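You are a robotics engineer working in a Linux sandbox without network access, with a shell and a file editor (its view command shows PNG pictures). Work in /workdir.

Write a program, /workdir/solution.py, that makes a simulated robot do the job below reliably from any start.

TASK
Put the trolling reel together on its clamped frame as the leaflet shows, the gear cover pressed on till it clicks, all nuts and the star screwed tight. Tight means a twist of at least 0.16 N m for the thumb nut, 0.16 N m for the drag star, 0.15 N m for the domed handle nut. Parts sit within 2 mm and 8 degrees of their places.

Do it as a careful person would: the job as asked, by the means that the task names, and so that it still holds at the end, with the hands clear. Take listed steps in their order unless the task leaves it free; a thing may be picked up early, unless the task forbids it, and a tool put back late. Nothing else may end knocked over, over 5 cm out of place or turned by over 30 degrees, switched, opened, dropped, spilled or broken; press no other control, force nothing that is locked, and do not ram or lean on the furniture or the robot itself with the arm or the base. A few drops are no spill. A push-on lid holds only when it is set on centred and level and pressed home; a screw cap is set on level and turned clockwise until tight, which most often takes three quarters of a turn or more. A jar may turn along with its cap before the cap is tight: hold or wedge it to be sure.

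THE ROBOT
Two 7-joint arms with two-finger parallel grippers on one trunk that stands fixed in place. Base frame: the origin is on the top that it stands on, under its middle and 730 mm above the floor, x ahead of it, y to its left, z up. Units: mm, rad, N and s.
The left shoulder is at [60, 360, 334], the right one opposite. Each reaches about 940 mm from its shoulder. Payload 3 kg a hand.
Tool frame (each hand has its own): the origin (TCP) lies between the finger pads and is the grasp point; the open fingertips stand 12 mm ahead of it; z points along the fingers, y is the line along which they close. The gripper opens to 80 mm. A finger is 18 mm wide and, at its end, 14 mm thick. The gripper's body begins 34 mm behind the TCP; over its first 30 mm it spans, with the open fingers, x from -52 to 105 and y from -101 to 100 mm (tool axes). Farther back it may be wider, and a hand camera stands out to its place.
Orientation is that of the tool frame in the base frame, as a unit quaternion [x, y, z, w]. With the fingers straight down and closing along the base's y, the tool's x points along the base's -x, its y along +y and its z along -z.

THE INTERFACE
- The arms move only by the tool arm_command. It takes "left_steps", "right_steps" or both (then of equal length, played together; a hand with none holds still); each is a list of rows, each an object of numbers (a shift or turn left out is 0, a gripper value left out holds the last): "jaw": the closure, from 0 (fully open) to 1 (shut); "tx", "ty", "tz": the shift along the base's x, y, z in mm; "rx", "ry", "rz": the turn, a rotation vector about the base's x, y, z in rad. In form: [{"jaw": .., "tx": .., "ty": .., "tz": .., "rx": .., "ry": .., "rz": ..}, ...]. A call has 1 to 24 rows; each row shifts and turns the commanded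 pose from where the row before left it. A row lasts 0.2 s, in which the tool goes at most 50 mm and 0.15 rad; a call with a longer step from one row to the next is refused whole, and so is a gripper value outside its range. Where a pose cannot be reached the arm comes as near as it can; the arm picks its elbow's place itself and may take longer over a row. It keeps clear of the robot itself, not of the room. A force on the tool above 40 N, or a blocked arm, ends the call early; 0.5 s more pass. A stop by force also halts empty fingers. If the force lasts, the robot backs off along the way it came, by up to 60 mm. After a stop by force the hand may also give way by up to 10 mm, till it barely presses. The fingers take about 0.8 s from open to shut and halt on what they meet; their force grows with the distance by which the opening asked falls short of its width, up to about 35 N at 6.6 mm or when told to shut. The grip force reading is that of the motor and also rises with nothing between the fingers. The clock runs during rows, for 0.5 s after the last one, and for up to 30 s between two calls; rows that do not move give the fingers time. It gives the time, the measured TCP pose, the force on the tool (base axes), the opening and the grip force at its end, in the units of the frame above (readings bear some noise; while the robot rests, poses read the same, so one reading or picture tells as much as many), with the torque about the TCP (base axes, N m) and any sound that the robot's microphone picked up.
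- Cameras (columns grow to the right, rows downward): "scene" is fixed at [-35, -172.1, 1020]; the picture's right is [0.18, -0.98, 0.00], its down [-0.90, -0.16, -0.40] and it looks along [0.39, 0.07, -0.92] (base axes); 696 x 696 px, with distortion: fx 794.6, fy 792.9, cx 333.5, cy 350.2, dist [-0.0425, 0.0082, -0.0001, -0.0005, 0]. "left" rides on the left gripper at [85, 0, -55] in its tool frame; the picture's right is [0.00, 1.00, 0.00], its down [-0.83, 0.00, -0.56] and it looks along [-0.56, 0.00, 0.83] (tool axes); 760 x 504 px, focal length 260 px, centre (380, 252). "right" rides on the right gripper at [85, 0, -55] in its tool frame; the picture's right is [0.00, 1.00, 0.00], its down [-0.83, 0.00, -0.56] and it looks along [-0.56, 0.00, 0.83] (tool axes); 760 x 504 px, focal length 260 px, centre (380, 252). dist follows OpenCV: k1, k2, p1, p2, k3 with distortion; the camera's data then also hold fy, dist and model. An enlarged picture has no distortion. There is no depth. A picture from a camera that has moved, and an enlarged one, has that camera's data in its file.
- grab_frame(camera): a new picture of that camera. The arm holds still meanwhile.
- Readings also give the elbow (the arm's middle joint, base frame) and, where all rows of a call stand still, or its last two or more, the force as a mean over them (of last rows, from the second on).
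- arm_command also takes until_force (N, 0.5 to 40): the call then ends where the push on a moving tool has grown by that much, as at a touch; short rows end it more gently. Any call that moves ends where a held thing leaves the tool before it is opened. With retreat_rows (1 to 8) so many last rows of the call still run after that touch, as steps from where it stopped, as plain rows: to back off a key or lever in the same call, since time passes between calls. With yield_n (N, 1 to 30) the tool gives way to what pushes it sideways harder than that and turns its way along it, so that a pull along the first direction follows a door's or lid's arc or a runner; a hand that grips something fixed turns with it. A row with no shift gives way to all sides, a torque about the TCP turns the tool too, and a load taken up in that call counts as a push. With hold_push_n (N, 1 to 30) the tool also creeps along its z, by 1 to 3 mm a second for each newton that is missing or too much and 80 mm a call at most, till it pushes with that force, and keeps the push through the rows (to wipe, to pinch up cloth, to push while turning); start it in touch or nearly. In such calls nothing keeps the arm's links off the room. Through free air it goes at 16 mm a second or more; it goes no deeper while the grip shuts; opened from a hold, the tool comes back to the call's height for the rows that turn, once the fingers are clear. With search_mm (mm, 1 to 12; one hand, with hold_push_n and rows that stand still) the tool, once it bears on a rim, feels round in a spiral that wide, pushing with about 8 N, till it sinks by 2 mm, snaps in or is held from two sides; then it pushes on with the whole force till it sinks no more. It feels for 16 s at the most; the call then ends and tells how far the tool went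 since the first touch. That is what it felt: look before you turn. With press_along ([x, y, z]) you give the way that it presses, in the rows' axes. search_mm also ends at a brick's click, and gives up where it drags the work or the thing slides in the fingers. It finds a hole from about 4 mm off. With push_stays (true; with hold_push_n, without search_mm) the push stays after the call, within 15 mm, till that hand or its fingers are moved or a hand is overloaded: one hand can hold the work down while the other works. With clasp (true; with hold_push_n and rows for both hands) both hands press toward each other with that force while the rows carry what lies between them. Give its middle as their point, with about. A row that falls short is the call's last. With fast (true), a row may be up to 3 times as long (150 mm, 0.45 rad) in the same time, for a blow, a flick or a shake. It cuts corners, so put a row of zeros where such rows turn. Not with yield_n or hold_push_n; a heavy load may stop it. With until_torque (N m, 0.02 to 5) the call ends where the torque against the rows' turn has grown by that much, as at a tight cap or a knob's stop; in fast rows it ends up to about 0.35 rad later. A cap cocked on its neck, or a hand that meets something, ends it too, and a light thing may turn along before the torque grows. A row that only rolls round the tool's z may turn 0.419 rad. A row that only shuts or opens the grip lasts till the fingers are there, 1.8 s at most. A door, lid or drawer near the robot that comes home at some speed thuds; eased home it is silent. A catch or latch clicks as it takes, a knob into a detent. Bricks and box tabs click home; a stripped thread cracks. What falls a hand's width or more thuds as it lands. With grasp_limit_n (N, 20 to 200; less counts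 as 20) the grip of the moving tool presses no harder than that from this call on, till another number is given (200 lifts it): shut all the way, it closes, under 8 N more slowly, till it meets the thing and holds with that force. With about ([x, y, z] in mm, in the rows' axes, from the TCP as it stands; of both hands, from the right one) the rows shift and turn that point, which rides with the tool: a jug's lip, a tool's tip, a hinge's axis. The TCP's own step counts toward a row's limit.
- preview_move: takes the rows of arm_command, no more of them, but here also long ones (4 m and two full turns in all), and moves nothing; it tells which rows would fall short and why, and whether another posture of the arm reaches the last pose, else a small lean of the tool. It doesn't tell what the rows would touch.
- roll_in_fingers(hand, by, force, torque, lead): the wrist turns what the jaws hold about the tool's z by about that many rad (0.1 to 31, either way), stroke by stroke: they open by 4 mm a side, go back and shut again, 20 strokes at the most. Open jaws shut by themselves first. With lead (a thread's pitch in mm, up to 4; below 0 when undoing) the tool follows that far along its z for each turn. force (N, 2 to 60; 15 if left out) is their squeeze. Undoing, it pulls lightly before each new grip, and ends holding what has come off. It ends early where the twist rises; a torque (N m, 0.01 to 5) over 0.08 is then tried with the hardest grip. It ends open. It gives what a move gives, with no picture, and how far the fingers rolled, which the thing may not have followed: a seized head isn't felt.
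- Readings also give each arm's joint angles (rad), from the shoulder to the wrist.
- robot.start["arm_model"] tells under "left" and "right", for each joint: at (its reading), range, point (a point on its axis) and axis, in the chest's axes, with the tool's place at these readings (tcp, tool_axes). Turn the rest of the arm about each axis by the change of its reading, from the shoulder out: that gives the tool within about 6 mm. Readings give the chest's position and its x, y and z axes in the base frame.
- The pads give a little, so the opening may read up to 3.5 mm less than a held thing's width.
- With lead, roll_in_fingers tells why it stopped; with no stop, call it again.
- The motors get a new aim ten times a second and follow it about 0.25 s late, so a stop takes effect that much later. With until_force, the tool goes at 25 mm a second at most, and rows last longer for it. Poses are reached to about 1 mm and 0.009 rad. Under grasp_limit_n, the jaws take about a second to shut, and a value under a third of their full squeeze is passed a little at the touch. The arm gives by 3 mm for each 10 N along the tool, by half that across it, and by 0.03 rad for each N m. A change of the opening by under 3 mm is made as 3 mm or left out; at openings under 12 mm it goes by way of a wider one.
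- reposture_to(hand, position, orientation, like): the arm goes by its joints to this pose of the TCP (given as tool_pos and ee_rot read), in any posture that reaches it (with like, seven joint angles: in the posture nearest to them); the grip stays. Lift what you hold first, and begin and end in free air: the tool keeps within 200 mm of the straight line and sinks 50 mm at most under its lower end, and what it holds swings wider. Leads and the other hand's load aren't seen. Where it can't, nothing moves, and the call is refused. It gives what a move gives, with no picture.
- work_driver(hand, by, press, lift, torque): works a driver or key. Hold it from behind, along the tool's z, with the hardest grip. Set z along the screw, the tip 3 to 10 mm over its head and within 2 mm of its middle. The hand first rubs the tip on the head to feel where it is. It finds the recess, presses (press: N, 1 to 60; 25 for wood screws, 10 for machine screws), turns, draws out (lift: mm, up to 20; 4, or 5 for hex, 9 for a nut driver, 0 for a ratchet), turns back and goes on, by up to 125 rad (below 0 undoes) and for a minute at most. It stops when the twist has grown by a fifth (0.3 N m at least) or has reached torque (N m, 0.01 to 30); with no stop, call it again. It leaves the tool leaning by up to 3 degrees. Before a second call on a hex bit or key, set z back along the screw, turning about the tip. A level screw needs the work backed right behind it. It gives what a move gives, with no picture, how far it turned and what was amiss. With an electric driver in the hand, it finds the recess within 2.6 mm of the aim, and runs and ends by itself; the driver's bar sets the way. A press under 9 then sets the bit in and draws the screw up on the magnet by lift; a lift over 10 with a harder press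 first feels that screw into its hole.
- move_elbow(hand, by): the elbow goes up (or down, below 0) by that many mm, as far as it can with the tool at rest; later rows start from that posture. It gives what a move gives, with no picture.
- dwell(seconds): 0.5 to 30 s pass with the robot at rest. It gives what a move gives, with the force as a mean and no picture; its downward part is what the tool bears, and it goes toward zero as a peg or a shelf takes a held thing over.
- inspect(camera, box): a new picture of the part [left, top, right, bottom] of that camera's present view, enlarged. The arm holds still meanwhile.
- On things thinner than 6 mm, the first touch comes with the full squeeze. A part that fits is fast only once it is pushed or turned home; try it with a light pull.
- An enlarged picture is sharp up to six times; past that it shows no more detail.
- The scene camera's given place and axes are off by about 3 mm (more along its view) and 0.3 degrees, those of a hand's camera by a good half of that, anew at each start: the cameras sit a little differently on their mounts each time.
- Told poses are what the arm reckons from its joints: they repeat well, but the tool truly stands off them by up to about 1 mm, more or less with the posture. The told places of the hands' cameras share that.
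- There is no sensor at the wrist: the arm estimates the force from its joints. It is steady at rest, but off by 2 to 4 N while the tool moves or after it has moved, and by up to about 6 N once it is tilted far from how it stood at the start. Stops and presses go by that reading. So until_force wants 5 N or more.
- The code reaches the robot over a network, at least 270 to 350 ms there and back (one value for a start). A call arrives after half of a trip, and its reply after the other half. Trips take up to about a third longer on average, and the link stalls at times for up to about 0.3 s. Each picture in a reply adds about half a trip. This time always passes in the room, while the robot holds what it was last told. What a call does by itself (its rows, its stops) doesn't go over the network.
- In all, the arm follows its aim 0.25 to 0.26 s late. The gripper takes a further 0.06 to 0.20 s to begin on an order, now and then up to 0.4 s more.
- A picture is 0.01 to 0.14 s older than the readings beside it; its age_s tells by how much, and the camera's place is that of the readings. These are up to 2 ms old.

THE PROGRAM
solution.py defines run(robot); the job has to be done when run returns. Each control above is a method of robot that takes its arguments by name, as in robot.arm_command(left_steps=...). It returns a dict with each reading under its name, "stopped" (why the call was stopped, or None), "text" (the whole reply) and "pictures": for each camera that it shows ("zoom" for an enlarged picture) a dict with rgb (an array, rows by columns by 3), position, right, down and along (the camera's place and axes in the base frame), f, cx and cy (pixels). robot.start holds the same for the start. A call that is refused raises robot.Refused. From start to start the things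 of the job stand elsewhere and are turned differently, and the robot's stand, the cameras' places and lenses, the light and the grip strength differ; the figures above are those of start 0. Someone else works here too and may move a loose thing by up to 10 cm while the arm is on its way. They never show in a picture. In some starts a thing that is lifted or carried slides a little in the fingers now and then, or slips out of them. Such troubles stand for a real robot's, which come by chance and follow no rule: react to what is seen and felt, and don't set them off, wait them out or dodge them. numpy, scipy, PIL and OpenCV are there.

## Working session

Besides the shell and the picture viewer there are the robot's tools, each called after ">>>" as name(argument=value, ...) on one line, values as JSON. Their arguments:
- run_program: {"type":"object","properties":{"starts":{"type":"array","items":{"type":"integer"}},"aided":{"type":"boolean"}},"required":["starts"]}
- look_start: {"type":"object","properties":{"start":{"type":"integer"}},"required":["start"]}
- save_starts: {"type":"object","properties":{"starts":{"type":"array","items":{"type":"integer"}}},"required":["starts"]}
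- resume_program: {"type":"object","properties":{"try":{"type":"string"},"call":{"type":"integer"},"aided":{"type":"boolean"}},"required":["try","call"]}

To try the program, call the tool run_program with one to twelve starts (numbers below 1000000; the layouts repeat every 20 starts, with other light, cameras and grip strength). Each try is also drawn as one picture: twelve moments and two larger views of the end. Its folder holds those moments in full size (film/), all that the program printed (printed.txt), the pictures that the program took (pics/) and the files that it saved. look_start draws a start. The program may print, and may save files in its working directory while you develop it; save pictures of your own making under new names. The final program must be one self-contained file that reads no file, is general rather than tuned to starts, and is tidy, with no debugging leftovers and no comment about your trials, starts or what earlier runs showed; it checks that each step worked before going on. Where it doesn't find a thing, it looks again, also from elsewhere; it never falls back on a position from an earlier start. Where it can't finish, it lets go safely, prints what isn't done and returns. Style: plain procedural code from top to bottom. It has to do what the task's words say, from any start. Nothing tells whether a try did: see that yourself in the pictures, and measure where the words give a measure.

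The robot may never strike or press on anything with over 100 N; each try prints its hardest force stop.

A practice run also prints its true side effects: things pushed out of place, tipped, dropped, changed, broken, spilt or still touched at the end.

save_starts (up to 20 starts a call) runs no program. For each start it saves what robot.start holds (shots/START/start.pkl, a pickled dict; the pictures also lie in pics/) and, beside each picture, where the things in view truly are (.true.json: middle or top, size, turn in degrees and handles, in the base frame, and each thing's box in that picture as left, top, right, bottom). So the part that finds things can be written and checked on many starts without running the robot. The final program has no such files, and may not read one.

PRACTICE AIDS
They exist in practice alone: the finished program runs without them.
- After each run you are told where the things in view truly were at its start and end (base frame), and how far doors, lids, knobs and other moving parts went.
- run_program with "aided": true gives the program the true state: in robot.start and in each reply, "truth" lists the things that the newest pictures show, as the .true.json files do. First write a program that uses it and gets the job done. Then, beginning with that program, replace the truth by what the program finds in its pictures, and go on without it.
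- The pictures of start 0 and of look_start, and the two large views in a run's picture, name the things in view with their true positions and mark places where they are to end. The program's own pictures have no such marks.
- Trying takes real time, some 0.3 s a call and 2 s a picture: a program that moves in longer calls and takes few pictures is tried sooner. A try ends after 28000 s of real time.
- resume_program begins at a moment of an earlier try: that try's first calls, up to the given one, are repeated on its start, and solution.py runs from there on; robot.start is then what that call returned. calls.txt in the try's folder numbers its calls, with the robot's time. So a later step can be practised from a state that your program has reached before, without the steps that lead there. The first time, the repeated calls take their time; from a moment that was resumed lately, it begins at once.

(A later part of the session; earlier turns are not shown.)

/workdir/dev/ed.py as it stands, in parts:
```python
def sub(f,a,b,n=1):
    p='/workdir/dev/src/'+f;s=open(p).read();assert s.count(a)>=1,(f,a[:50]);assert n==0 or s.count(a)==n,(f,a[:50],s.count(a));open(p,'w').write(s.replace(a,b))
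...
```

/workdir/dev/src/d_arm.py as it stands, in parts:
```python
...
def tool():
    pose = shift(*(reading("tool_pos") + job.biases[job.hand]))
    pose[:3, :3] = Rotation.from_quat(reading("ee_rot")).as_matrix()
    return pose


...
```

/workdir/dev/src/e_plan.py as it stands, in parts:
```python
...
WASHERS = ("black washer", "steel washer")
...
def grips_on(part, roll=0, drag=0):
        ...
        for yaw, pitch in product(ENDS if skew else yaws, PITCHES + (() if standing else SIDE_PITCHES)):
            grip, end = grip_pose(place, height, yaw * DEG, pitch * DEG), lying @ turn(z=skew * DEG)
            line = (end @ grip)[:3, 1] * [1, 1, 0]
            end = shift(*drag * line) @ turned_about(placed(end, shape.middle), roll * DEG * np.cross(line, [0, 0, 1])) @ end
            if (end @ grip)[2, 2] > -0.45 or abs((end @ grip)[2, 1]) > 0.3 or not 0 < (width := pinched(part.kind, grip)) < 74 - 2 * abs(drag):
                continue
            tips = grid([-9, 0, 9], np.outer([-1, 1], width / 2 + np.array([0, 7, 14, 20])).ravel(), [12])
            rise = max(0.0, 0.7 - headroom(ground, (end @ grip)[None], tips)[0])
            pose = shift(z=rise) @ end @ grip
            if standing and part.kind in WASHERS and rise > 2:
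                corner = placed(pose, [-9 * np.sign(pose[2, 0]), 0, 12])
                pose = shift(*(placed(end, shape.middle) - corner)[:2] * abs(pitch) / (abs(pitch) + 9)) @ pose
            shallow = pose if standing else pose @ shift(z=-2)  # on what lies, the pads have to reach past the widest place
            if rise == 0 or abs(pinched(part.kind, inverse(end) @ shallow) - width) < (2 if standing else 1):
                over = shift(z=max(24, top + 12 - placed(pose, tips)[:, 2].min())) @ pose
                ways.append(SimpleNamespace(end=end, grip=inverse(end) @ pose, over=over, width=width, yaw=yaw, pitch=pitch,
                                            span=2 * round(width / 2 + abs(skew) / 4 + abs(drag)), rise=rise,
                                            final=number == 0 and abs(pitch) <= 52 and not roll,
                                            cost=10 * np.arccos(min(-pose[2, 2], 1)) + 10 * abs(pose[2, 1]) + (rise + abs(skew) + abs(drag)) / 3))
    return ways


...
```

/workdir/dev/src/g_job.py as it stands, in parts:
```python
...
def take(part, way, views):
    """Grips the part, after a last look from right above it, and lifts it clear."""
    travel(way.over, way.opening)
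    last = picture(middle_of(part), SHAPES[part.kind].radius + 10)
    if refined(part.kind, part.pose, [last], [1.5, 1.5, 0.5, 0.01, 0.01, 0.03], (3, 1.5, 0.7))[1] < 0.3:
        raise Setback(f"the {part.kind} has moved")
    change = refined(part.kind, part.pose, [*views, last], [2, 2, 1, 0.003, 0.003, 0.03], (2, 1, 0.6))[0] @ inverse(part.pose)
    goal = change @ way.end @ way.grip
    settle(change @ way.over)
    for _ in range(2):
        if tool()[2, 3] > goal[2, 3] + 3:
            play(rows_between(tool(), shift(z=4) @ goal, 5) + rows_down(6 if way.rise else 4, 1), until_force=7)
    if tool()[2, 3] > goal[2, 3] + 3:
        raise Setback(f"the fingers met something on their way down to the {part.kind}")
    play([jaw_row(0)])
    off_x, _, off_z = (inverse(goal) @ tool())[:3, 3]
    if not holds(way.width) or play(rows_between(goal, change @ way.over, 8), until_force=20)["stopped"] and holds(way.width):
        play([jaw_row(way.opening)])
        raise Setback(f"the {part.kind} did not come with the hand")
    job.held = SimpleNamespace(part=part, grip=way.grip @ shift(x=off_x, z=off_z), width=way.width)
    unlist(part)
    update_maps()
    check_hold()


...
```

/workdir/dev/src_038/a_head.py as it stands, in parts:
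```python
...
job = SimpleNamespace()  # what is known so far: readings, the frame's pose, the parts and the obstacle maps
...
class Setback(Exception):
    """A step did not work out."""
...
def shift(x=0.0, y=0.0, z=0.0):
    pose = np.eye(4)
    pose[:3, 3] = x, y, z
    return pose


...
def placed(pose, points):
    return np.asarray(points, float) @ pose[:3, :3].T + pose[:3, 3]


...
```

```bash
cd /workdir; cat dev/src/a_head.py dev/src/f_look.py; cat dev/t16.py; cat dev/zdev.py
```

```text
"""Puts the trolling reel together on its clamped frame, in the order of the leaflet.

Every part is found by laying the edges of its model over pictures from the hand's camera. A part that lies
badly is first stood upright on a free spot. Each part is looked at again before it is gripped, while it is held
and after it is put on. Lengths are in mm, angles in rad, poses are 4 x 4 matrices in the base frame.
"""
from itertools import product
from types import SimpleNamespace

import cv2
import numpy as np
from scipy.spatial.transform import Rotation

job = SimpleNamespace()  # what is known so far: readings, the frame's pose, the parts and the obstacle maps
DEG = np.pi / 180


class Setback(Exception):
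    """A step did not work out."""


# ---------------------------------------------------------------------------------------------------- poses

def shift(x=0.0, y=0.0, z=0.0):
    pose = np.eye(4)
    pose[:3, 3] = x, y, z
    return pose


def turn(x=0.0, y=0.0, z=0.0):
    """The pose of a turn by the rotation vector (x, y, z)."""
    pose = np.eye(4)
    pose[:3, :3] = cv2.Rodrigues(np.array([x, y, z], float))[0]
    return pose


def turned_about(point, vector):
    return shift(*point) @ turn(*vector) @ shift(*-np.asarray(point))


def placed(pose, points):
    return np.asarray(points, float) @ pose[:3, :3].T + pose[:3, 3]


def inverse(pose):
    return np.linalg.inv(pose)


def difference(start, goal):
    """The shift and the rotation vector that lead from one pose to another."""
    return goal[:3, 3] - start[:3, 3], Rotation.from_matrix(goal[:3, :3] @ start[:3, :3].T).as_rotvec()


def yaw_of(pose):
    return np.arctan2(-pose[0, 1], pose[1, 1])


def norm(vectors):
    return np.linalg.norm(vectors, axis=-1)


def unit(vectors):
    return vectors / np.maximum(norm(vectors), 1e-9)[..., None]


def wrapped(angle, period=2 * np.pi):
    return (angle + period / 2) % period - period / 2


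def grid(*axes):
    return np.stack(np.meshgrid(*axes, indexing="ij"), -1).reshape(-1, len(axes)).astype(float)


def downward(yaw, pitch=0.0):
    """The tool pointing down, pitched about its closing line. A pitch above zero lifts the camera's side."""
    return turn(z=yaw) @ turn(y=np.pi + pitch)



# ---------------------------------------------------------------------------------------------------- looking

ON_TABLE = (1e-3, 1e-5, 1e-5)  # the spread of height and lean for what stands flat on the table
SMALL = ("thumb nut", "pinion", "sleeve", "domed nut")  # these may be mistaken for each other from afar


def picture(point, radius):
    """An enlarged picture of the point's surroundings from the working hand."""
    lens = job.robot.start["pictures"][job.hand]
    size, local = np.array(lens["rgb"].shape[1::-1]), placed(inverse(tool() @ CAMERA), point)
    half = np.clip(lens["f"] * radius * norm(local) / local[2] ** 2 / size[1], 1 / 12, 1 / 2) * size
    middle = (lens["f"] * local[:2] / local[2] + [lens["cx"], lens["cy"]]).clip(half, size - half)
    reply = call("inspect", camera=job.hand, box=np.r_[middle - half, middle + half].astype(int).tolist())
    view = view_of(reply["pictures"]["zoom"], job.hand)
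    fingers = [prism(low[2], high[2], oblong(low[0], high[0], low[1], high[1])) for low, high in finger_boxes(reading("grip_width"))]
    view.blockers = [(solid(*fingers), tool())]
    return view


def look(point, radius, distance, slant=0.0, unlike=()):
    """Takes the hand's camera to a clear place, about that far from the point and at that slant, and takes a picture.

    Unlike lists views whose lines of sight are to be avoided.
    """
    poses, costs = [], []
    for yaw, pitch, ray, farther in product(YAWS[::2], (0, 15, 30, 45, -15), (5, 20, 35), (1, 1.4)):
        pose = downward(yaw * DEG, pitch * DEG)
        way = pose[:3, :3] @ [np.sin(ray * DEG), 0, -np.cos(ray * DEG)]
        poses.append(shift(*(point + farther * distance * way - pose[:3, :3] @ CAMERA[:3, 3])) @ pose)
        cut_off = max(np.arctan(radius / distance / farther) - (ray + 10) * DEG, 0)
        costs.append(abs(np.arccos(way[2].clip(0, 1)) - slant) * 6 + abs(pitch) / 45 + ray / 70 + 4 * (farther - 1) + 6 * cut_off)
    poses = np.array(poses)
    eyes = (poses @ CAMERA)[:, :3, 3]
    costs += 5 * ~in_sight(point, eyes, job.maps[2])
    for view in unlike:
        costs += 15 * (0.55 - norm(unit(eyes - point) - unit(eye_of(view)[:3, 3] - point))).clip(0)
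    travel_to_best(poses, costs, 80)
    return picture(point, radius)


def two_looks(point, radius, slant, unlike=()):
    first = look(point, radius, 110 + 0.75 * radius, slant, unlike)
    return [first, look(point, radius, 110 + 0.75 * radius, 40 * DEG, [first, *unlike])]


def find_frame():
    """Finds the frame roughly by its square base, from high above."""
    job.fixed = robot_map()
    job.unseen = LEAFLET_TOP + 15
    update_maps()
    for hand in HANDS[::-1]:
        job.hand = hand
        park()
    for hand, places in (("right", (-400, -100)), ("left", (400, 100)), ("right", (-550, -250, 50))):
        use(hand)
        views = [look(np.array([340.0, y, 0]), 300, 500 - 40 * (len(job.failures) % 3)) for y in places]
        job.ground = job.heights = np.zeros(MAP_SHAPE, np.float32)
        found = candidates(["stand"], views, np.array([100, min(places) - 250]), np.array([600, max(places) + 250]), count=5)
        poses = [shift(*part.pose[:2, 3]) @ turn(z=wrapped(yaw_of(part.pose), np.pi / 2)) for part in found]
        poses = [fit(SHAPES["stand"], pose, views, [8, 8, *ON_TABLE, 0.1], (10, 5, 2.5)) for pose in poses]
        scores = [agreement(SHAPES["stand"], pose, views, 1.3) for pose in poses]
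        if max(scores, default=0) > 0.5:
            return poses[np.argmax(scores)]
    raise Setback("the frame was not found")


def calibrate():
    """Looks at the frame from all sides, to learn how the working hand's camera sits. Gives the frame's pose and the views."""
    side, foot, views = 1 if job.hand == "right" else -1, shoulder(job.hand) * [1, 1, 0], []
    away = job.frame[:3, 3] - foot
    for height, yaw in ((240, 0), (240, 150), (140, 150), (140, 60), (140, -30)):
        choices = grid(np.arange(-140, 141, 20), (0, 30, 60), (0, 20, -20, 40, -40))
        poses = [shift(*(foot + away + out * unit(away) + [ahead, 0, height]))
                 @ downward(np.arctan2(away[1], away[0]) + side * (yaw + more) * DEG) for out, ahead, more in choices]
        travel_to_best(np.array(poses), np.abs(choices) @ [0.05, 0.05, 0.1], 80)
        views.append(picture(placed(job.frame, [0, 0, 60]), 75))
    fits = []
    for offset in sorted(grid(*[(0, 3, -3)] * 3), key=norm):
        job.mounts[job.hand] = shift(*offset)
        pose = fit(SHAPES["frame"], job.frame, views, [10, 10, *ON_TABLE, 0.05], (12, 6))
        for reaches in ((6, 4), (4, 3, 1.5), (1.5, 0.8, 0.6)):
            pose = fit(SHAPES["frame"], pose, views, [5, 5, *ON_TABLE, 0.05], reaches, mount=True)
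        fits.append((agreement(SHAPES["frame"], pose, views, 0.5), pose, job.mounts[job.hand]))
        if fits[-1][0] > 0.82:
            break
    score, pose, job.mounts[job.hand] = max(fits, key=lambda tried: tried[0])
    if score < 0.55:
        raise Setback("the frame does not look as it should")
    return pose, views


def set_frame(pose):
    job.frame = pose
    job.ground, job.fixed = fixture_map([]), fixture_map(PEGS)
    update_maps()


def survey(views=()):
    """Looks over the whole workplace, each time from other places, and lists the loose parts anew."""
    use(nearest_hand(job.frame[:3, 3]))
    job.surveys += 1
    aside = 40 * (job.surveys > 1) * np.array([np.cos(2.4 * job.surveys), np.sin(2.4 * job.surveys), 0])
    views = list(views)
    for row, x in enumerate((-230, -40, 150)):
        views += [look(placed(job.frame, [x, y, 0]) + aside, 170, 330) for y in (-250, 0, 250)[::(-1) ** row]]
    kinds = [kind for kind in GRIPS if sum(part.kind == kind for part in job.reel) < COUNTS.get(kind, 1)]
    job.parts, job.unseen, job.stale = [], 0, False
    update_maps()
    found = candidates(kinds, views, job.frame[:2, 3] - [330, 380], job.frame[:2, 3] + [290, 340], 0, 5, job.dropped)
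    job.parts = chosen([part for part in doubted(found) if part.score > 0.1], job.reel)[len(job.reel):]
    update_maps()


def doubts(part):
    """How well a part of this kind fitted each time that it was looked for in vain at this place."""
    return [score for kind, place, score in job.mistakes if kind == part.kind and norm(middle_of(part) - place) < 15]


def doubted(found):
    for part in found:
        part.score *= np.prod(np.divide(doubts(part), 0.46).clip(0, 0.96) ** 3)
    return found


def wanted(kind):
    return sum(step.kind == kind and not step.part for step in job.steps)


def hunt(kind, point):
    """Looks round the point for a part that may lie any way and on top of anything, and lists it. Tells whether it was there."""
    use(nearest_hand(job.frame[:3, 3]) if norm(point - shoulder(job.hand)) > 700 else job.hand)
    update_maps()
    point = np.r_[point[:2], job.heights[cells(point)]]
    views = [look(point, 110, 210)]
    for _ in range(2):
        views.append(look(point, 110, 210, 30 * DEG, views))
    highest = min(widened(job.heights, 60)[cells(point)], 160)
    found = [part for base in range(0, int(highest) + 5, 32) for part in candidates([kind], views, point[:2] - 100, point[:2] + 100, base, 3, [kind])]
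    found = [part for part in doubted(found) if part.score > 0.25]
    if found:
        alike = [part for part in job.parts if part.kind == kind] + [max(found, key=lambda part: part.score)]
        job.parts = [part for part in job.parts if part.kind != kind] + sorted(alike, key=lambda part: -part.score)[:wanted(kind)]
        update_maps()
    return bool(found)


def examine(part):
    """Looks at a loose part from close by, and again from elsewhere if in doubt, and corrects its pose. Gives the views."""
    views, best = [], 0
    for _ in range(2):
        views = two_looks(middle_of(part), SHAPES[part.kind].radius + 15, 20 * DEG * bool(views), views)
        update_maps(without=part)
        found = pinned_down(part.kind, views, part, 20)
        rivals = (pinned_down(kind, views, part, 8) for kind in SMALL if part.kind in SMALL and kind != part.kind)
        if found.score < SURE and any(rival.score > found.score + 0.05 for rival in rivals):
            found.score /= 2
        best = max(best, found.score)
        if found.score < 0.38:
            break
        part.pose = shift(z=min(sunk(body(found)), 2.5)) @ found.pose
        update_maps()
        if found.score > 0.5 - 0.04 * len(doubts(part)[:2]):
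            return views
    job.mistakes.append((part.kind, middle_of(part), best))
    job.stale = True
    raise Setback(f"the {part.kind} is not where it was seen")


def seen_on_reel(step, views, rises):
    """The pose of the step's part that fits the views best, about one of the rises over its seat, and how well it fits."""
    others = [(SHAPES[part.kind], part.pose) for part in job.reel if part is not step.part]
    pose, yaws = step.part.pose, np.arange(0, 60, 12) * DEG if step.kind == "star" else [0]
    seeds = [pose] + [shift(z=step.seat[2, 3] + rise - pose[2, 3]) @ pose @ turn(z=yaw) for rise, yaw in product(rises, yaws)]
    fits = [refined(step.kind, seed, views, [0.5, 0.5, 1.5, 0.01, 0.01, 0.1], (2, 1, 0.6), others) for seed in seeds]
    return max(fits, key=lambda pair: pair[1] * (1.15 if abs(pair[0][2, 3] - pose[2, 3]) < 1 else 1))
from t15 import *
import pickle
fits=[r for f in glob.glob('/tmp/cl?.pkl') for r in pickle.load(open(f,'rb'))]
def parts_of(n):
    P=true_parts(n)
    for p in P:
        if p.tilt>3 or p.kind in('cover','star'):
            r=[r for r in fits if r['n']==n and r['kind']==p.kind and norm(r['c']-p.centre)<2]
            if r:
                q=r[0]['pose'];p.pose=shift(*(p.centre-placed(q,SHAPES[p.kind].middle)))@q
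    k,c=EXTRA[n];P.append(SimpleNamespace(kind=k,centre=np.array(c),tilt=0,pose=shift(*c[:2],job.ground[cells(np.array(c))])))
    if n==18: P[-1].pose=shift(380,-393,13)@turn(x=.4)@shift(z=-8.7);P[-1].tilt=23
    return P
EXTRA={n:('domed nut',(*c,9)) for n,c in enumerate([(215,35),(172,-176),(74,-139),(128,-484),(133,-218),(134,-122),(208,-443),(247,-257),(193,-44),(168,74),(0,0),(246,-180),(145,-21),(160,-171),(171,-293),(265,-270),(0,0),(414,-319),(380,-393),(221,-28)])}
EXTRA[10]=('thumb nut',(134,-196,7));EXTRA[16]=('thumb nut',(293,272,7))

def sequence(n,verbose=False):
    setup(n,'right');job.parts=parts_of(n);job.failures=[];out=[];T=time.time()
    steps=job.steps=leaflet_steps()
    for step in steps:
        if step.kind in('foot','head plate'):
            for p in job.parts:
                if norm(p.pose[:2,3]-job.frame[:2,3])<220 and shut_in(p):
                    w=plan_for(p,[s for s in steps if s.kind==p.kind][0],True)
                    out.append(f"EARLY{step.kind[0]} {p.kind}({p.centre[0]:.0f},{p.centre[1]:.0f}) "+(f"{w.hand[0]}{w.pitch}>({w.spot[0,3]:.0f},{w.spot[1,3]:.0f});" if w else 'NONE;'))
                    if w: p.pose=at_rest(p.kind,w.spot)
        cand=[p for p in job.parts if p.kind==step.kind]
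        if cand:
            p=cand[0];s=''
            for k in range(3):
                w=plan_for(p,step,False)
                if w is None: s+=' NONE';break
                job.hand=w.hand;s+=f" {w.hand[0]}{w.pitch}/{w.cost:.0f}"
                if w.spot is None: break
                s+=f">({w.spot[0,3]:.0f},{w.spot[1,3]:.0f})";p.pose=at_rest(p.kind,w.spot)
            if verbose or not((s[2]=='0' or s[2:4]=='10' or s[2:5]=='-10') and '>' not in s and w.cost<11): out.append(f"{p.kind}({p.centre[0]:.0f},{p.centre[1]:.0f}){'T' if p.tilt>3 else ''}:{s};")
            job.parts=[q for q in job.parts if q is not p]
        step.part=SimpleNamespace(kind=step.kind,pose=step.seat)
        if step.thread:
            update_maps();k=by_hands(strokes,step,62 if step.kind=='star' else 29)
            if not k: out.append('NOSTROKE '+step.kind)
            elif k[0].pitch or k[0].sweep<1.8: out.append(f"stroke {k[0].hand[0]} {k[0].pitch/DEG:.0f} {k[0].sweep/DEG:.0f};")
            if k: job.hand=k[0].hand
            step.part.pose=shift(z=-step.thread[1])@step.seat
        job.reel.append(step.part)
    print(n,'%.0fs'%(time.time()-T),' '.join(out),flush=True)
if __name__=='__main__':
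    for n in map(int,sys.argv[1:]): sequence(n)


# ======== dev logging
import time as _t
_log=open('log.txt','w',buffering=1);_T0=_t.time();np.set_printoptions(precision=1,suppress=True,linewidth=200)
def note(*a): print('%.0f'%job.readings.get('clock',0),*a,file=_log)
def _ps(p): return f"{p[:3,3]} y{np.arctan2(-p[0,1],p[1,1])/DEG:.1f} t{np.arccos(min(1,abs(p[2,2])))/DEG:.1f}"
_call=call
_calls=[0];_truth={}
def call(name,**g):
    _calls[0]+=1
    try: r=_call(name,**g)
    except Setback as e: note('  REFUSED',name,g.get('position'),str(e)[:230]);raise
    try:
        for t in r.get('truth') or []: _truth[(t['name'],*np.round(np.array(t['centre'])/60).astype(int))]=t
    except Exception as e: note('truth?',e,str(r.get('truth'))[:200])
    if name=='preview_move' and 'fall short' in r['text']: note('  PREVIEW',job.hand[0],_ps(job.aim),r['text'][:200].replace('\n',' '))
    if name=='roll_in_fingers': note('   . roll',_ps(tool()),'w',reading('grip_width'),r['stopped'],r.get('fingers rolled'),r.get('strokes'))
    if name in('arm_command','move_elbow'):
        ex=' | '.join(l[:150] for l in r['text'].split('\n') if not l.startswith(('clock','left_','right_','chest','left j','right j','stops so far')))
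        opt=' '.join(f'{k[:9]}={v}' for k,v in g.items() if k in('until_force','until_torque','hold_push_n','search_mm'))
        note('   .',job.hand[0],name[:3],opt,_ps(tool()),'F',reading('ft_force'),'Tz%.2f'%reading('torque')[2],'w',reading('grip_width'),'q3 %.2f q7 %.2f'%tuple(reading('joint angles')[[2,6]]),ex.replace('hand out of reach, approached as far as the arm can','OOR').replace('the force on the tool changed by as much as was asked','UF').replace('the commanded pose','~'))
    return r
_n=[0]
def _ov(view,shape,pose,others=(),size=330):
    into=inverse(eye_of(view))@pose
    u=pixels(view,placed(into,shape.skin));c=(u.min(0)+u.max(0))/2;h=np.ptp(u,axis=0).max()/2*1.3+15
    s=size/2/h;M=np.array([[s,0,size/2-s*c[0]],[0,s,size/2-s*c[1]]])
    im=cv2.warpAffine(view.levels[0][...,::-1],M,(size,size),flags=cv2.INTER_LINEAR)
    im=(255*(im/255.)**.7).astype(np.uint8)
    for p in pixels(view,placed(into,edges_in(view,shape,pose,others)[:,0])): cv2.circle(im,tuple(np.rint((M@[*p,1])*8).astype(int)),8,(0,255,0),-1,cv2.LINE_AA,3)
    return im
_last=[]
_refined=refined
def refined(kind,pose,views,spread,reaches,others=(),axes=np.eye(3)):
    r=_refined(kind,pose,views,spread,reaches,others,axes);_last.append((kind,r[0],r[1],views,others));return r
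def _save(tag,kind,pose,views,others=()):
    _n[0]+=1;im=np.hstack([_ov(v,SHAPES[kind],pose,others) for v in views[:3]]);cv2.putText(im,f'{_n[0]} {tag} {kind}',(2,14),0,.5,(255,255,0),1)
    cv2.imwrite(f'o{_n[0]:03d}_{tag}.jpg',im);return f'o{_n[0]}'
def _tr(f): return ' '.join(f"{t['name']}{t['centre']}y{t.get('yaw')}t{t.get('tilt')};" for t in _truth.values() if f(t))
def _wrap(name,after=None):
    f=globals()[name]
    def g(*a,**k):
        if name in('survey','check_seat','hunt'): _truth.clear()
        _last.clear();t=_t.process_time();pre=job.held.grip.copy() if job.held else None
        try: r=f(*a,**k)
        except Setback as e:
            if name=='examine' and _pd:
                q=_pf[-len(_pd)];note('  best',q.kind,_ps(q.pose),np.round(_pd,2).tolist(),_save('fail',q.kind,q.pose,_last[-1][3]));_pd.clear()
            elif _last and name in('take',):
                b=max([l for l in _last if l[0]==_last[0][0]],key=lambda l:l[2]);note('  best',b[0],_ps(b[1]),'%.2f'%b[2],_save('fail',b[0],b[1],b[3],b[4]))
            raise
        if after: note(name,after(r,a,pre),'cpu%.1f'%(_t.process_time()-t))
        _last.clear();return r
    g.__name__=name;globals()[name]=g
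_pd=[];_pin=pinned_down
def pinned_down(*a):
    r=_pin(*a);_pd.append(r.score);_pf.append(r);return r
_pf=[]
def _ex(r,a,pre):
    _sc=[round(float(x),2) for x in _pd];_pd.clear()
    p=a[0];sc={}
    for l in _last: sc[l[0]]=max(sc.get(l[0],0),round(float(l[2]),2))
    return f"{p.kind}{'*'*p.dropped} {_ps(p.pose)} up{p.pose[2,2]:.1f} {_sc} {_save('ex',p.kind,p.pose,r)} "+_tr(lambda t:t.get('tilt',0)>5 and norm(np.array(t['centre'])-middle_of(p))<12)
def _sl(r,a,pre):
    k=job.held.part.kind;d=pre@inverse(job.held.grip);d=inverse(job.held.grip)@inverse(inverse(pre));b=max(_last[-60:],key=lambda l:l[2])
    e=difference(inverse(pre),inverse(job.held.grip));eb=difference(tool()@inverse(pre),b[1]);R=tool()[:3,:3].T
    return f"{k} {r} d{e[0]} r{e[1]/DEG} tight{max(l[2] for l in _last[:-60]):.2f} loose{b[2]:.2f} d{R@eb[0]} r{R@eb[1]/DEG} {_save('held',k,tool()@inverse(job.held.grip),_last[0][3])}"
def _seen(r,a,pre):
    b=[l for l in _last if l[1] is r[0]][0];o=[l[2] for l in _last if abs(l[1][2,3]-b[1][2,3])>1.5]
    return f"{a[0].kind} off{b[1][:3,3]-a[0].seat[:3,3]} {_ps(b[1])} s{b[2]:.2f} next{max(o+[0]):.2f} {_save('seen',b[0],b[1],b[3],b[4])} "+_tr(lambda t:norm(np.array(t['centre'])-placed(b[1],SHAPES[b[0]].middle))<5)
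_wrap('examine',_ex);_wrap('has_slid',_sl);_wrap('seen_on_reel',_seen)
_wrap('take',lambda r,a,p:f"{a[0].kind} hover{_last[0][2]:.2f} all{_last[1][2]:.2f} d{_last[1][1][:3,3]-a[0].pose[:3,3]} w{reading('grip_width')}/{a[1].width:.1f}")
_wrap('plan_for',lambda r,a,p:f"{a[0].kind} "+(f"{r.hand} yaw{vars(r).get('yaw')} pitch{vars(r).get('pitch')} open{r.opening} cost{r.cost:.1f} spot{None if r.spot is None else r.spot[:3,3]}" if r else 'NONE'))
_wrap('find_frame',lambda r,a,p:_ps(r)+str([round(float(l[2]),2) for l in _last]))
_wrap('calibrate',lambda r,a,p:f"{job.hand} {_ps(r[0])} mount{job.mounts[job.hand][:3,3]} s{agreement(SHAPES['frame'],r[0],r[1],.5):.2f}")
_wrap('survey',lambda r,a,p:' '.join(f"{q.kind.split()[0]}({middle_of(q)[0]:.0f},{middle_of(q)[1]:.0f}){q.score:.2f}" for q in job.parts)+'\n%.0f   TRUTH '%job.readings['clock']+_tr(lambda t:t.get('tilt',0)>5))
_wrap('screw',lambda r,a,p:f"{a[0].kind} {job.hand} pitch{a[1].pitch/DEG:.0f} sweep{a[1].sweep/DEG:.0f} tight={r}")
_wrap('hunt',lambda r,a,p:f"{a[0]} at{a[1]} {r} "+' '.join(f"{middle_of(q)}up{q.pose[2,2]:.1f} {q.score:.2f}" for q in job.parts if q.kind==a[0])+' TRUTH '+_tr(lambda t:a[0].split()[-1] in t['name']))
_wrap('do_step',lambda r,a,p:f"DONE {a[0].kind} real{_t.time()-_T0:.0f}")
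_att=attempt
def attempt(action,*g):
    def f(*a):
        try: return action(*a)
        except Exception as e: note('SETBACK' if isinstance(e,Setback) else 'SETBACK CRASH '+repr(e)[:80],action.__name__,'/'.join(x.name for x in __import__('traceback').extract_tb(e.__traceback__) if x.name not in('g','f','checked'))[-70:],':',str(e)[:150]);raise
    return _att(f,*g)
_wrap('slide',lambda r,a,p:f"{a[0].kind} {r} {middle_of(a[0])}");_wrap('check_seat');_wrap('recover',lambda r,a,p:f"lost{job.lost}");_wrap('make_room',lambda r,a,p:a[0].kind);_wrap('set_aside',lambda r,a,p:f"{job.parts[-1].kind} {_ps(job.parts[-1].pose)}")
# stress: drop parts on purpose now and then, and leave out the screwing
_rs=np.random.RandomState(0);_STRESS={}
_take=take
def take(part,way,views):
    _take(part,way,views)
    if _rs.rand()<_STRESS.get('drop',0)/2: play(rows_down(-_rs.uniform(5,50),48));_drop()
def _drop():
    note('DROP ON PURPOSE',job.held.part.kind,tool()[:3,3]);play([jaw_row(reading('grip_width')+12),{}]);play(rows_down(-10,10)+[jaw_row(0)]);raise Setback('dropped on purpose')
_travel=travel
def travel(goal,opening=None):
    if job.held and _STRESS and _rs.rand()<_STRESS.get('drop',0)/2:
        s=tool();load=placed(inverse(job.held.grip),thinned(SHAPES[job.held.part.kind].skin,3));P=route(s,goal,reading('grip_width'),load);k=_rs.randint(1,len(P)+1)
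        checked(play([row for pair in zip([s]+P[:k],P[:k]) for row in rows_between(*pair)]));_drop()
    return _travel(goal,opening)
_tighten=tighten
def tighten(step):
    if _STRESS.get('quick') and step.kind!='star': return
    return _tighten(step)

import pickle as _pk
_KEEP=('hand','frame','parts','reel','failures','barred','mistakes','surveys','stale','mounts','biases','arms','chest','hard_places','lost','dropped')
_steps=[]
_ls=leaflet_steps
def leaflet_steps():
    if not _steps: _steps.extend(_ls())
    return _steps
_persist=persist
_skip=[0]
def persist(action,*g,**k):
    nm='ready' if action is get_ready else 'step' if action is do_step else 'other'
    if _skip[0] and nm=='ready':
        import glob;d=min((_pk.load(open(f,'rb')) for f in glob.glob('/workdir/dev/resume/*.pkl')),key=lambda d:abs(d['readings']['clock']-job.robot.start['clock']))
        note('RESUME',d['n'],d['readings']['clock'],job.robot.start['clock']);vars(job).update(d['job']);_steps.extend(d['steps'][:d['n']]+_ls()[d['n']:]);_skip[0]=d['n'];_calls[0]=d['calls']
        real=job.robot;job.robot=type('P',(),{'start':d['start'],'__getattr__':lambda s,k:getattr(real,k)})()
        job.readings=real.start if 'left_tool_pos' in real.start else d['readings'];job.unseen=0;set_frame(job.frame);return True
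    if nm=='step':
        n=[s is g[0] for s in _steps].index(True)
        if n<_skip[0]: return True
        st={'pictures':{k:{**v,'rgb':np.zeros((*v['rgb'].shape[:2],0))} for k,v in job.robot.start['pictures'].items()}}
        _pk.dump(dict(job={k:getattr(job,k) for k in _KEEP},steps=_steps,n=n,calls=_calls[0],start=st,readings={k:v for k,v in job.readings.items() if k!='pictures'}),open(f'state{n:02d}_{_calls[0]}.pkl','wb'))
        note('== STEP',n,g[0].kind,'call',_calls[0])
    elif action is clear_the_way and _skip[0]>=4: return True
    return _persist(action,*g,**k)
_run=run
def run(robot):
    if robot.start.get('clock',1)>0:
        _skip[0]=1;robot.start.setdefault('arm_model',None);robot.start.setdefault('chest position',[0,0,0])
    _rs.seed(int(np.sum(robot.start['pictures']['left']['rgb'][::9,::9],dtype=np.int64))%99991 if 'left' in robot.start.get('pictures',{}) else 0)
    try: _run(robot)
    finally:
        import resource;note('END real%.0f cpu%.0f mem%d'%(_t.time()-_T0,_t.process_time(),resource.getrusage(0).ru_maxrss//1024))
```

```bash
cd /workdir; cat dev/src/d_arm.py
```

```text
# ---------------------------------------------------------------------------------------------------- the arm

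HANDS = ("right", "left")
CAMERA = np.array([[0, -0.8266, -0.5628, 85], [1, 0, 0, 0], [0, -0.5628, 0.8266, -55], [0, 0, 0, 1]])
HAND_BOXES = [((-21, -101, -64), (21, 101, -34)), ((-32, -103, -104), (32, 103, -50)), ((-52, -22, -104), (-21, 22, -45)),
              ((32, -8, -92), (70, 8, -58)), ((66, -14, -80), (105, 14, -36))]
FINGER_BOXES = [((-9, 0, -8), (9, 14, 12)), ((-10.5, 5, -20), (10.5, 20, -8)), ((-10.5, 5, -34), (10.5, 27, -20))]
HAND_CORNERS = np.array([(0, -100, -70), (0, 100, -70), (100, 0, -60), (0, 0, 0)])
MARGINS = (1, 2, 4, 8, 16)  # clearances that a pose is graded by


def call(name, **given):
    try:
        reply = getattr(job.robot, name)(**given)
    except job.robot.Refused as reason:
        raise Setback(f"the robot refused: {reason}") from None
    if "left_tool_pos" in reply:
        job.readings = reply
    job.clicked |= "snap" in reply["text"].partition("heard:")[2].partition("\n")[0]
    return reply


def reading(name):
    return np.array(job.readings[f"{job.hand}_{name}"], float)


def tool():
    pose = shift(*(reading("tool_pos") + job.biases[job.hand]))
    pose[:3, :3] = Rotation.from_quat(reading("ee_rot")).as_matrix()
    return pose


def other_hand():
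    return HANDS[1 - HANDS.index(job.hand)]


def shoulder(hand):
    return np.add(job.arms[hand]["point"][0], job.chest)


def nearest_hand(point):
    return min(HANDS, key=lambda hand: norm(shoulder(hand) - point))


def chain(joints):
    """For rows of joint angles: the joints' axes, points on them and the tool's poses."""
    arm = job.arms[job.hand]
    poses = np.tile(shift(*job.chest), (len(joints), 1, 1))
    axes, points = [], []
    for angles, axis, point in zip((joints - arm["at"]).T, unit(np.array(arm["axis"])), np.array(arm["point"])):
        axes.append(poses[:, :3, :3] @ axis)
        points.append(poses[:, :3, :3] @ point + poses[:, :3, 3])
        step = np.tile(np.eye(4), (len(joints), 1, 1))
        step[:, :3, :3] = Rotation.from_rotvec(np.outer(angles, axis)).as_matrix()
        step[:, :3, 3] = point - step[:, :3, :3] @ point
        poses = poses @ step
    home = shift(*arm["tcp"])
    home[:3, :3] = np.transpose(arm["tool_axes"])
    return np.stack(axes, 1), np.stack(points, 1), poses @ home


def postures(poses):
    """Joint angles with the elbow up for tool poses, and whether they reach them with some travel to spare.

    The elbow may fold a little past its limit here, as the robot makes up for that by swinging it aside.
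    """
    poses = np.reshape(poses, (-1, 4, 4))
    side = 1 if job.hand == "right" else -1
    wrist = poses[:, :3, 3] - 207 * poses[:, :3, 2] - shoulder(job.hand)
    bearing = np.arctan2(wrist[:, 1], wrist[:, 0])
    joints = np.tile([0, 0.1, 0, 2.1, 0, 0.9, 0], (len(poses), 1))
    joints[:, 0] = side * bearing
    joints[:, 6] = side * (bearing - np.arctan2(-poses[:, 0, 1], poses[:, 1, 1]))
    for _ in range(20):
        axes, points, reached = chain(joints)
        error = np.c_[(poses - reached)[:, :3, 3] / 300,
                      Rotation.from_matrix(poses[:, :3, :3] @ reached[:, :3, :3].transpose(0, 2, 1)).as_rotvec(),
                      -joints[:, 2]]
        slopes = np.concatenate([np.cross(axes, reached[:, None, :3, 3] - points) / 300, axes,
                                 np.tile(np.eye(7)[:, 2:3], (len(poses), 1, 1))], 2)
        step = np.linalg.solve(slopes @ slopes.transpose(0, 2, 1) + 1e-3 * np.eye(7), slopes @ error[..., None])[..., 0]
        joints += step / np.maximum(1, np.abs(step).max(1, keepdims=True) / 0.5)
    low, high = np.transpose(job.arms[job.hand]["range"])
    middle = (low[6] + high[6]) / 2
    joints[:, 6] = middle + wrapped(joints[:, 6] - middle)
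    inside = (joints > low + [0.1, 0.1, 0, 0.35, 1.0, 0.7, 0.08]) & (joints < high - [0.1, 0.1, 0, -0.06, 1.0, 0.1, 0.08])
    return joints, inside.all(1) & (norm(error) < 0.01)


def box_skin(low, high, spacing):
    points = grid(*[np.linspace(a, b, int(np.ceil((b - a) / spacing)) + 1) for a, b in zip(low, high)])
    return points[((points == low) | (points == high)).any(1)]


def finger_boxes(opening, spared=0.0):
    """The boxes of both fingers, without a layer of their inner sides. A pair of openings gives all that they sweep."""
    boxes = np.array(FINGER_BOXES, float)
    boxes[..., 1] = boxes[..., 1].clip(spared) + np.divide(opening, 2)
    return np.sort(np.vstack([boxes, boxes * [1, -1, 1]]), 1)


HAND_POINTS = np.vstack([box_skin(*box, 6) for box in HAND_BOXES] + [prism(-160, -104, circle(45)).edges[::2, 0]])


def update_maps(without=None):
    """Draws the obstacle maps anew from the fixtures and the parts, each widened by its margin."""
    job.heights = job.fixed.copy()
    for part in job.parts + job.reel:
        if part is not without:
            points = body(part)
            np.maximum.at(job.heights, cells(points), points[:, 2])
    job.maps = {margin: widened(np.maximum(job.heights, job.unseen), margin) for margin in MARGINS}
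    job.link_maps = {}
    for hand in HANDS:
        (foot_x, foot_y), others = cells(shoulder(hand)), job.maps[16].copy()
        others[:foot_x + 56, foot_y - 60:foot_y + 60] = 0  # the arm keeps its links off its own foot by itself
        job.link_maps[hand] = cv2.dilate(others, np.ones((41, 41)))


def headroom(heights, poses, points):
    """How far the lowest of the points stays above the height map, for each pose."""
    gaps = []
    for some in np.array_split(poses, 1 + len(poses) // 64):
        world = points @ some[:, :3, :3].transpose(0, 2, 1) + some[:, None, :3, 3]
        gaps.append((world[..., 2] - heights[cells(world)]).min(1))
    return np.concatenate(gaps)


def arm_clear(poses, joints):
    """In which of the poses the arm's links pass all obstacles, and arm and hand keep away from the other shoulder."""
    points = chain(joints)[1]
    links = np.stack([poses[:, :3, 3] - 210 * poses[:, :3, 2]]
                     + [points[:, 3] + share * (points[:, 4] - points[:, 3]) for share in (0.25, 0.5, 0.75, 1)], 1)
    corners = HAND_CORNERS @ poses[:, :3, :3].transpose(0, 2, 1) + poses[:, None, :3, 3]
    ahead, beside, above = np.moveaxis(links - shoulder(other_hand()), 2, 0)
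    return ((links[..., 2] - job.link_maps[job.hand][cells(links)] > 60).all(1)
            & (np.hypot(ahead / np.interp(above, (-100, -15, 60), (180, 240, 262)), beside / 185) > 1).all(1)
            & (norm((corners - shoulder(other_hand())) * [1, 1, 0.8]) > 160).all(1))


def clearance(poses, joints, opening, load=None):
    """The widest of MARGINS by which hand, arm and load pass all obstacles in each pose, or 0."""
    free = arm_clear(poses, joints)
    grade = np.zeros(len(poses))
    for margin in MARGINS:
        fingers = np.vstack([box_skin(*box, 4) for box in finger_boxes(opening, min(margin + 1.5, 13))])
        for shape, above in ((fingers, -0.6 if margin < 16 else 8), (HAND_POINTS, min(margin, 8)), (load, min(margin, 8))):
            if shape is not None and free.any():
                free[free] = headroom(job.maps[margin], poses[free], shape) > above
        grade[free] = margin
    return grade


def nearness(poses, other, distance, angle):
    """Which of the poses lie near the other one, which are turned like it and which are pitched like it."""
    return [norm(poses[:, :3, column] - other[:3, column]) < most for column, most in ((3, distance), (0, angle), (2, 0.1))]


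def graded(poses, opening, load=None):
    """The postures for an array of poses of any shape, and their clearances, which are 0 out of reach."""
    flat = np.reshape(poses, (-1, 4, 4))
    joints, reached = postures(flat)
    for hand, barred in job.barred:
        reached &= (hand != job.hand) | ~np.all(nearness(flat, barred, 25, 0.35), 0)
    grade = np.zeros(len(flat))
    if reached.any():
        grade[reached] = clearance(flat[reached], joints[reached], opening, load)
    return joints.reshape(*np.shape(poses)[:-2], 7), grade.reshape(np.shape(poses)[:-2])


def effort(poses, joints):
    """A cost for going to each pose.

    It grows with the joints' travel, near the elbow's limits, with a wrist that is nearly straight and with each failure near that pose.
    """
    cost = (np.abs(joints - reading("joint angles")).max(1) / 4 + 6 * (0.75 - joints[:, 3]).clip(0) + 30 * (joints[:, 3] - 2.9).clip(0)
            + 25 * (0.35 - joints[:, 5]).clip(0) * np.abs(joints[:, 4]))
    for hand, failed in job.failures:
        near, turned_alike, pitched_alike = nearness(poses, failed, 60, 0.6)
        cost += (hand == job.hand) * near * (1 + 3 * turned_alike * (1 + pitched_alike))
    return cost


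def row_count(start, goal, pace=48.0, twist=0.145):
    move, spin = difference(start, goal)
    return max(norm(move) / pace, norm(spin) / twist)


def rows_between(start, goal, pace=48.0, twist=0.145):
    count = max(1, int(np.ceil(row_count(start, goal, pace, twist))))
    return [dict(zip(("tx", "ty", "tz", "rx", "ry", "rz"), np.hstack(difference(start, goal)) / count)) for _ in range(count)]


def rows_down(depth, pace):
    return rows_between(np.eye(4), shift(z=-depth), pace)


def jaw_row(opening):
    return {"jaw": 1 - min(opening, 80) / 80}


def play(rows, **how):
    """Runs rows of any number. The reply is that of the last call; a stop ends them."""
    for first in range(0, len(rows), 24):
        reply = call("arm_command", **{job.hand + "_steps": rows[first:first + 24]}, **how)
        if reply["stopped"]:
            break
    return reply


def checked(reply):
    if reply["stopped"]:
        raise Setback(f"the hand was stopped: {reply['stopped']}")


def settle(goal):
    """Takes the tool straight to a pose nearby, and corrects it till it is there."""
    for share in (1, 0.6, 0.5):
        checked(play([{key: share * value for key, value in row.items()} for row in rows_between(tool(), goal)]))
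        move, spin = difference(tool(), goal)
        if norm(move[:2]) < 0.6 and norm(spin) < 0.009:
            break
    if norm(move) > 3 or norm(spin) > 0.04:
        raise Setback("the hand fell short of its pose")


def corners(pose, joints, height):
    """Poses at the height over the given one, with their postures: right above it first, then aside and turned a little."""
    if pose[2, 3] >= height:
        return [(pose, joints)]
    point = pose[:3, 3]
    away, out = [unit((point - shoulder(hand)) * [1, 1, 0]) for hand in (nearest_hand(point), job.hand)]
    asides = [0 * away] + [far * way for far in (20, 45, 80, 130) for way in (away, unit(away + [1, 0, 0]), -out)]
    poses = np.array([shift(*(aside + [0, 0, height - point[2]])) @ turned_about(point, (0, 0, yaw)) @ pose
                      for yaw in (0, 0.5, -0.5) for aside in asides])
    found, reached = postures(poses)
    reached &= (np.abs(found[:, 6] - joints[6]) < 2) & arm_clear(poses, found)
    return list(zip(poses[reached], found[reached]))


def swing(first, last):
    """The tool's poses, about a row apart, while the joints go evenly from one posture to another."""
    poses = chain(np.linspace(first, last, 21))[2]
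    count = 20 * max(row_count(*pair) for pair in zip(poses, poses[1:]))
    return list(chain(np.linspace(first, last, int(1.1 * count) + 2)[1:])[2])


def passable_share(poses):
    """The share of the way through the poses that the robot itself finds it can go."""
    poses = [tool(), poses[0], *poses[1:-2][::1 + len(poses) // 20], *poses[-2:]]
    rows = [rows_between(*pair, 4000, 4)[0] for pair in zip(poses, poses[1:])]
    trouble = call("preview_move", **{job.hand + "_steps": rows})["text"].partition("fall short: row")[2]
    if "no clear posture" in trouble:
        job.barred.append((job.hand, poses[-1]))
        raise Setback("the hand cannot reach its goal")
    return (int(trouble.replace(",", " ").split()[0]) - 1) / len(rows) if trouble else 1


def is_barred(pose):
    """Whether the robot itself finds no clear posture for the pose."""
    try:
        passable_share([pose])
        return False
    except Setback:
        job.failures.append((job.hand, pose))
        return True


def route(start, goal, opening, load):
    """The lowest clear way up, across by the joints and down: the poses from its first corner to its second.

    A hand that is too near to something already may find no clear way up. It then takes the steepest one.
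    """
    def clear(poses, joints, width):
        aside = [norm(poses[:, :2, 3] - end[:2, 3]) + 100 * norm(poses[:, :3, 0] - end[:3, 0]) for end in (start, goal)]
        return (clearance(poses, joints, width, load) >= np.select([aside[0] < 5, np.minimum(*aside) < 30], [0, 1], margin)).all()

    def legs(end, joints, width, any_way=False):
        return (pair for pair in corners(end, joints, height)[:12]
                if any_way or clear(np.linspace(end, pair[0], 20), np.linspace(joints, pair[1], 20), width))

    (first, last), reached = postures([start, goal])
    if not reached[0] or abs(first[6] - reading("joint angles")[6]) > 2:
        first = reading("joint angles")
    lowest, previews = 0, 0
    if norm(goal[:2, 3] - start[:2, 3]) > 130:  # a long way also passes over parts that may have been moved into it
        lowest = max([body(part)[:, 2].max() for part in job.parts] + [45]) + 12 + (15 if load is None else load[:, 2].max())
    heights = lowest + np.array([0, 40, 70, 110, 150, 190, 230, 280, 340, 400])
    hemmed_in = not clearance(start[None], first[None], reading("grip_width"), load)[0]
    for any_way, margin, height in [*product([False], (16, 4), heights), *product([True] * hemmed_in, [16], heights[3:])]:
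        ups, downs = legs(start, first, reading("grip_width"), any_way), legs(goal, last, opening)
        up, down = next(ups, None), next(downs, None)
        while up and down and previews < 40:
            sweep = np.linspace(up[1], down[1], 8 + int(40 * np.abs(down[1] - up[1]).max()))
            if not clear(chain(sweep)[2], sweep, opening):
                break
            across = [up[0], *swing(up[1], down[1])[:-1], down[0]]
            share, previews = passable_share([*across, goal]), previews + 1
            if share == 1:
                return across
            up, down = (next(ups, None), down) if share < 0.5 else (up, next(downs, None))
    job.failures += [(job.hand, start)] * bool(job.held)  # the grip that the part was taken in may be to blame
    raise Setback("there is no clear way for the hand")


def raise_elbow():
    if chain(postures(tool())[0])[1][0, 3, 2] - reading("elbow")[2] > 30:
        checked(call("move_elbow", hand=job.hand, by=300))


def travel(goal, opening=None):
    """Takes the tool to a pose by a clear way, with what it holds. Empty fingers go to the opening as it sets off."""
    job.aim, start = goal, tool()
    load = placed(inverse(job.held.grip), thinned(SHAPES[job.held.part.kind].skin, 3)) if job.held else None
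    poses = route(start, goal, opening or reading("grip_width"), load)
    rows = rows_between(start, poses[0]) if poses[0][2, 3] > start[2, 3] else []
    if opening and abs(opening - reading("grip_width")) > 2:
        rows.append(jaw_row(opening))
    if rows:
        checked(play(rows))
    checked(play([row for pair in zip(poses, poses[1:]) for row in rows_between(*pair)]))
    raise_elbow()
    if row_count(tool(), poses[-1]) > 0.1:
        settle(poses[-1])
    if poses[-1][2, 3] > goal[2, 3]:
        checked(play(rows_between(tool(), goal)))


def travel_to_best(poses, costs, opening=None, margin=4):
    """Goes to the cheapest of the poses that the hand can get to, and gives its number."""
    joints, grade = graded(poses, opening or reading("grip_width"))
    for _ in range(6):
        total = np.where(grade >= margin, costs + effort(poses, joints) + 8 / np.maximum(grade, 1), np.inf)
        if np.isinf(total.min()):
            break
        try:
            travel(poses[total.argmin()], opening)
            return total.argmin()
        except Setback:
            job.failures.append((job.hand, job.aim))
            grade[total.argmin()] = 0
            if job.readings["stopped"]:
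                raise
    raise Setback("the hand found no place to go to")


def park():
    """Takes the working hand out of the way, to its own side, and farther back if the frame stands close to its shoulder."""
    side, foot = 1 if job.hand == "left" else -1, shoulder(job.hand)[:2]
    places = [(115, 600, 350)] * int(norm(job.frame[:2, 3] - foot) < 350) + [(bearing, 400, 400) for bearing in (85, 70, 55, 40, 25)]
    poses = [shift(*foot, height) @ turn(z=side * bearing * DEG) @ shift(x=out) @ downward(0) for bearing, out, height in places]
    travel_to_best(np.array(poses), 2.0 * np.arange(len(poses)), margin=16)


def use(hand):
    if hand != job.hand:
        park()
        job.hand = hand
```

```bash
cd /workdir/dev; cp -r src src_039; cat > /tmp/e.py <<'EOF'
from ed import *
sub('e_plan.py','''            pose = shift(z=rise) @ end @ grip
            if standing and part.kind in WASHERS and rise > 2:
                corner = placed(pose, [-9 * np.sign(pose[2, 0]), 0, 12])
                pose = shift(*(placed(end, shape.middle) - corner)[:2] * abs(pitch) / (abs(pitch) + 9)) @ pose
''','''            pose, risk = shift(z=rise) @ end @ grip, (rise + abs(skew) + abs(drag)) / 3
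            if standing and part.kind in WASHERS and rise > 2:
                corner = placed(pose, [-9 * np.sign(pose[2, 0]), 0, 12])
                pose = shift(*(placed(end, shape.middle) - corner)[:2] * abs(pitch) / (abs(pitch) + 9)) @ pose
                risk += 10 * (abs(pitch) > 40)
''')
sub('e_plan.py','''+ 10 * abs(pose[2, 1]) + (rise + abs(skew) + abs(drag)) / 3))''','''+ 10 * abs(pose[2, 1]) + risk))''')
sub('g_job.py','''    if tool()[2, 3] > goal[2, 3] + 3:
        raise Setback(f"the fingers met''','''    if tool()[2, 3] > goal[2, 3] + 3:
        job.stale = True  # a neighbour may have been moved
        raise Setback(f"the fingers met''')
EOF
PYTHONPATH=. python3 /tmp/e.py; cd ..; dev/build.sh final; cd dev; sed -i "s/^if __name__=='__main__':/plan_for.__globals__['is_barred']=lambda p:False\nif __name__=='__main__':/" t16.py; export OMP_NUM_THREADS=1; (timeout 500 python3 t16.py 6 3 > /tmp/a.txt 2>&1 & timeout 500 python3 t16.py 10 13 > /tmp/b.txt 2>&1; wait); cat /tmp/a.txt /tmp/b.txt
```

```text
6 232s EARLYf domed nut(208,-443) r48>(330,-595); foot(196,-369): r38/33>(253,-690) r20/10; thumb nut(238,-299): l20/8; stroke r 15 75; stroke l 0 80; stroke r 0 80; main gear(330,-747): r0/11; pinion(233,-492): r48/25; steel washer(262,-238): l-20/12; cover(107,-528): r38/18>(414,-622) r0/7;
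3 182s main gear(330,-547): r10/12; sleeve(205,-551): r30/10; cover(222,-196): r30/14; handle(225,-484): r30/14; domed nut(128,-484): r48/14;
10 172s EARLYf thumb nut(176,-448) r48>(140,-755); foot(480,-459): r0/14>(476,-479) r20/10; thumb nut(130,-482): r48/15; stroke r 15 80; thumb nut(176,-448): r20/7; stroke l 0 80; thumb nut(134,-196): r38/12; stroke r 0 80; main gear(330,-747): r0/11; pinion(266,-211): r30/19; steel washer(287,-260): l-20/12; handle(282,-600)T: r-52/16>(405,-616) r0/5;
13 220s EARLYf pinion(200,-283) l-10>(170,-245); spool(223,-393): l-30/10; EARLYh pinion(200,-283) l-10>(220,-45); main gear(330,-547): r10/12; sleeve(414,-548): r30/10; handle(188,-483)T: r38/16>(410,-415) r10/7;
```

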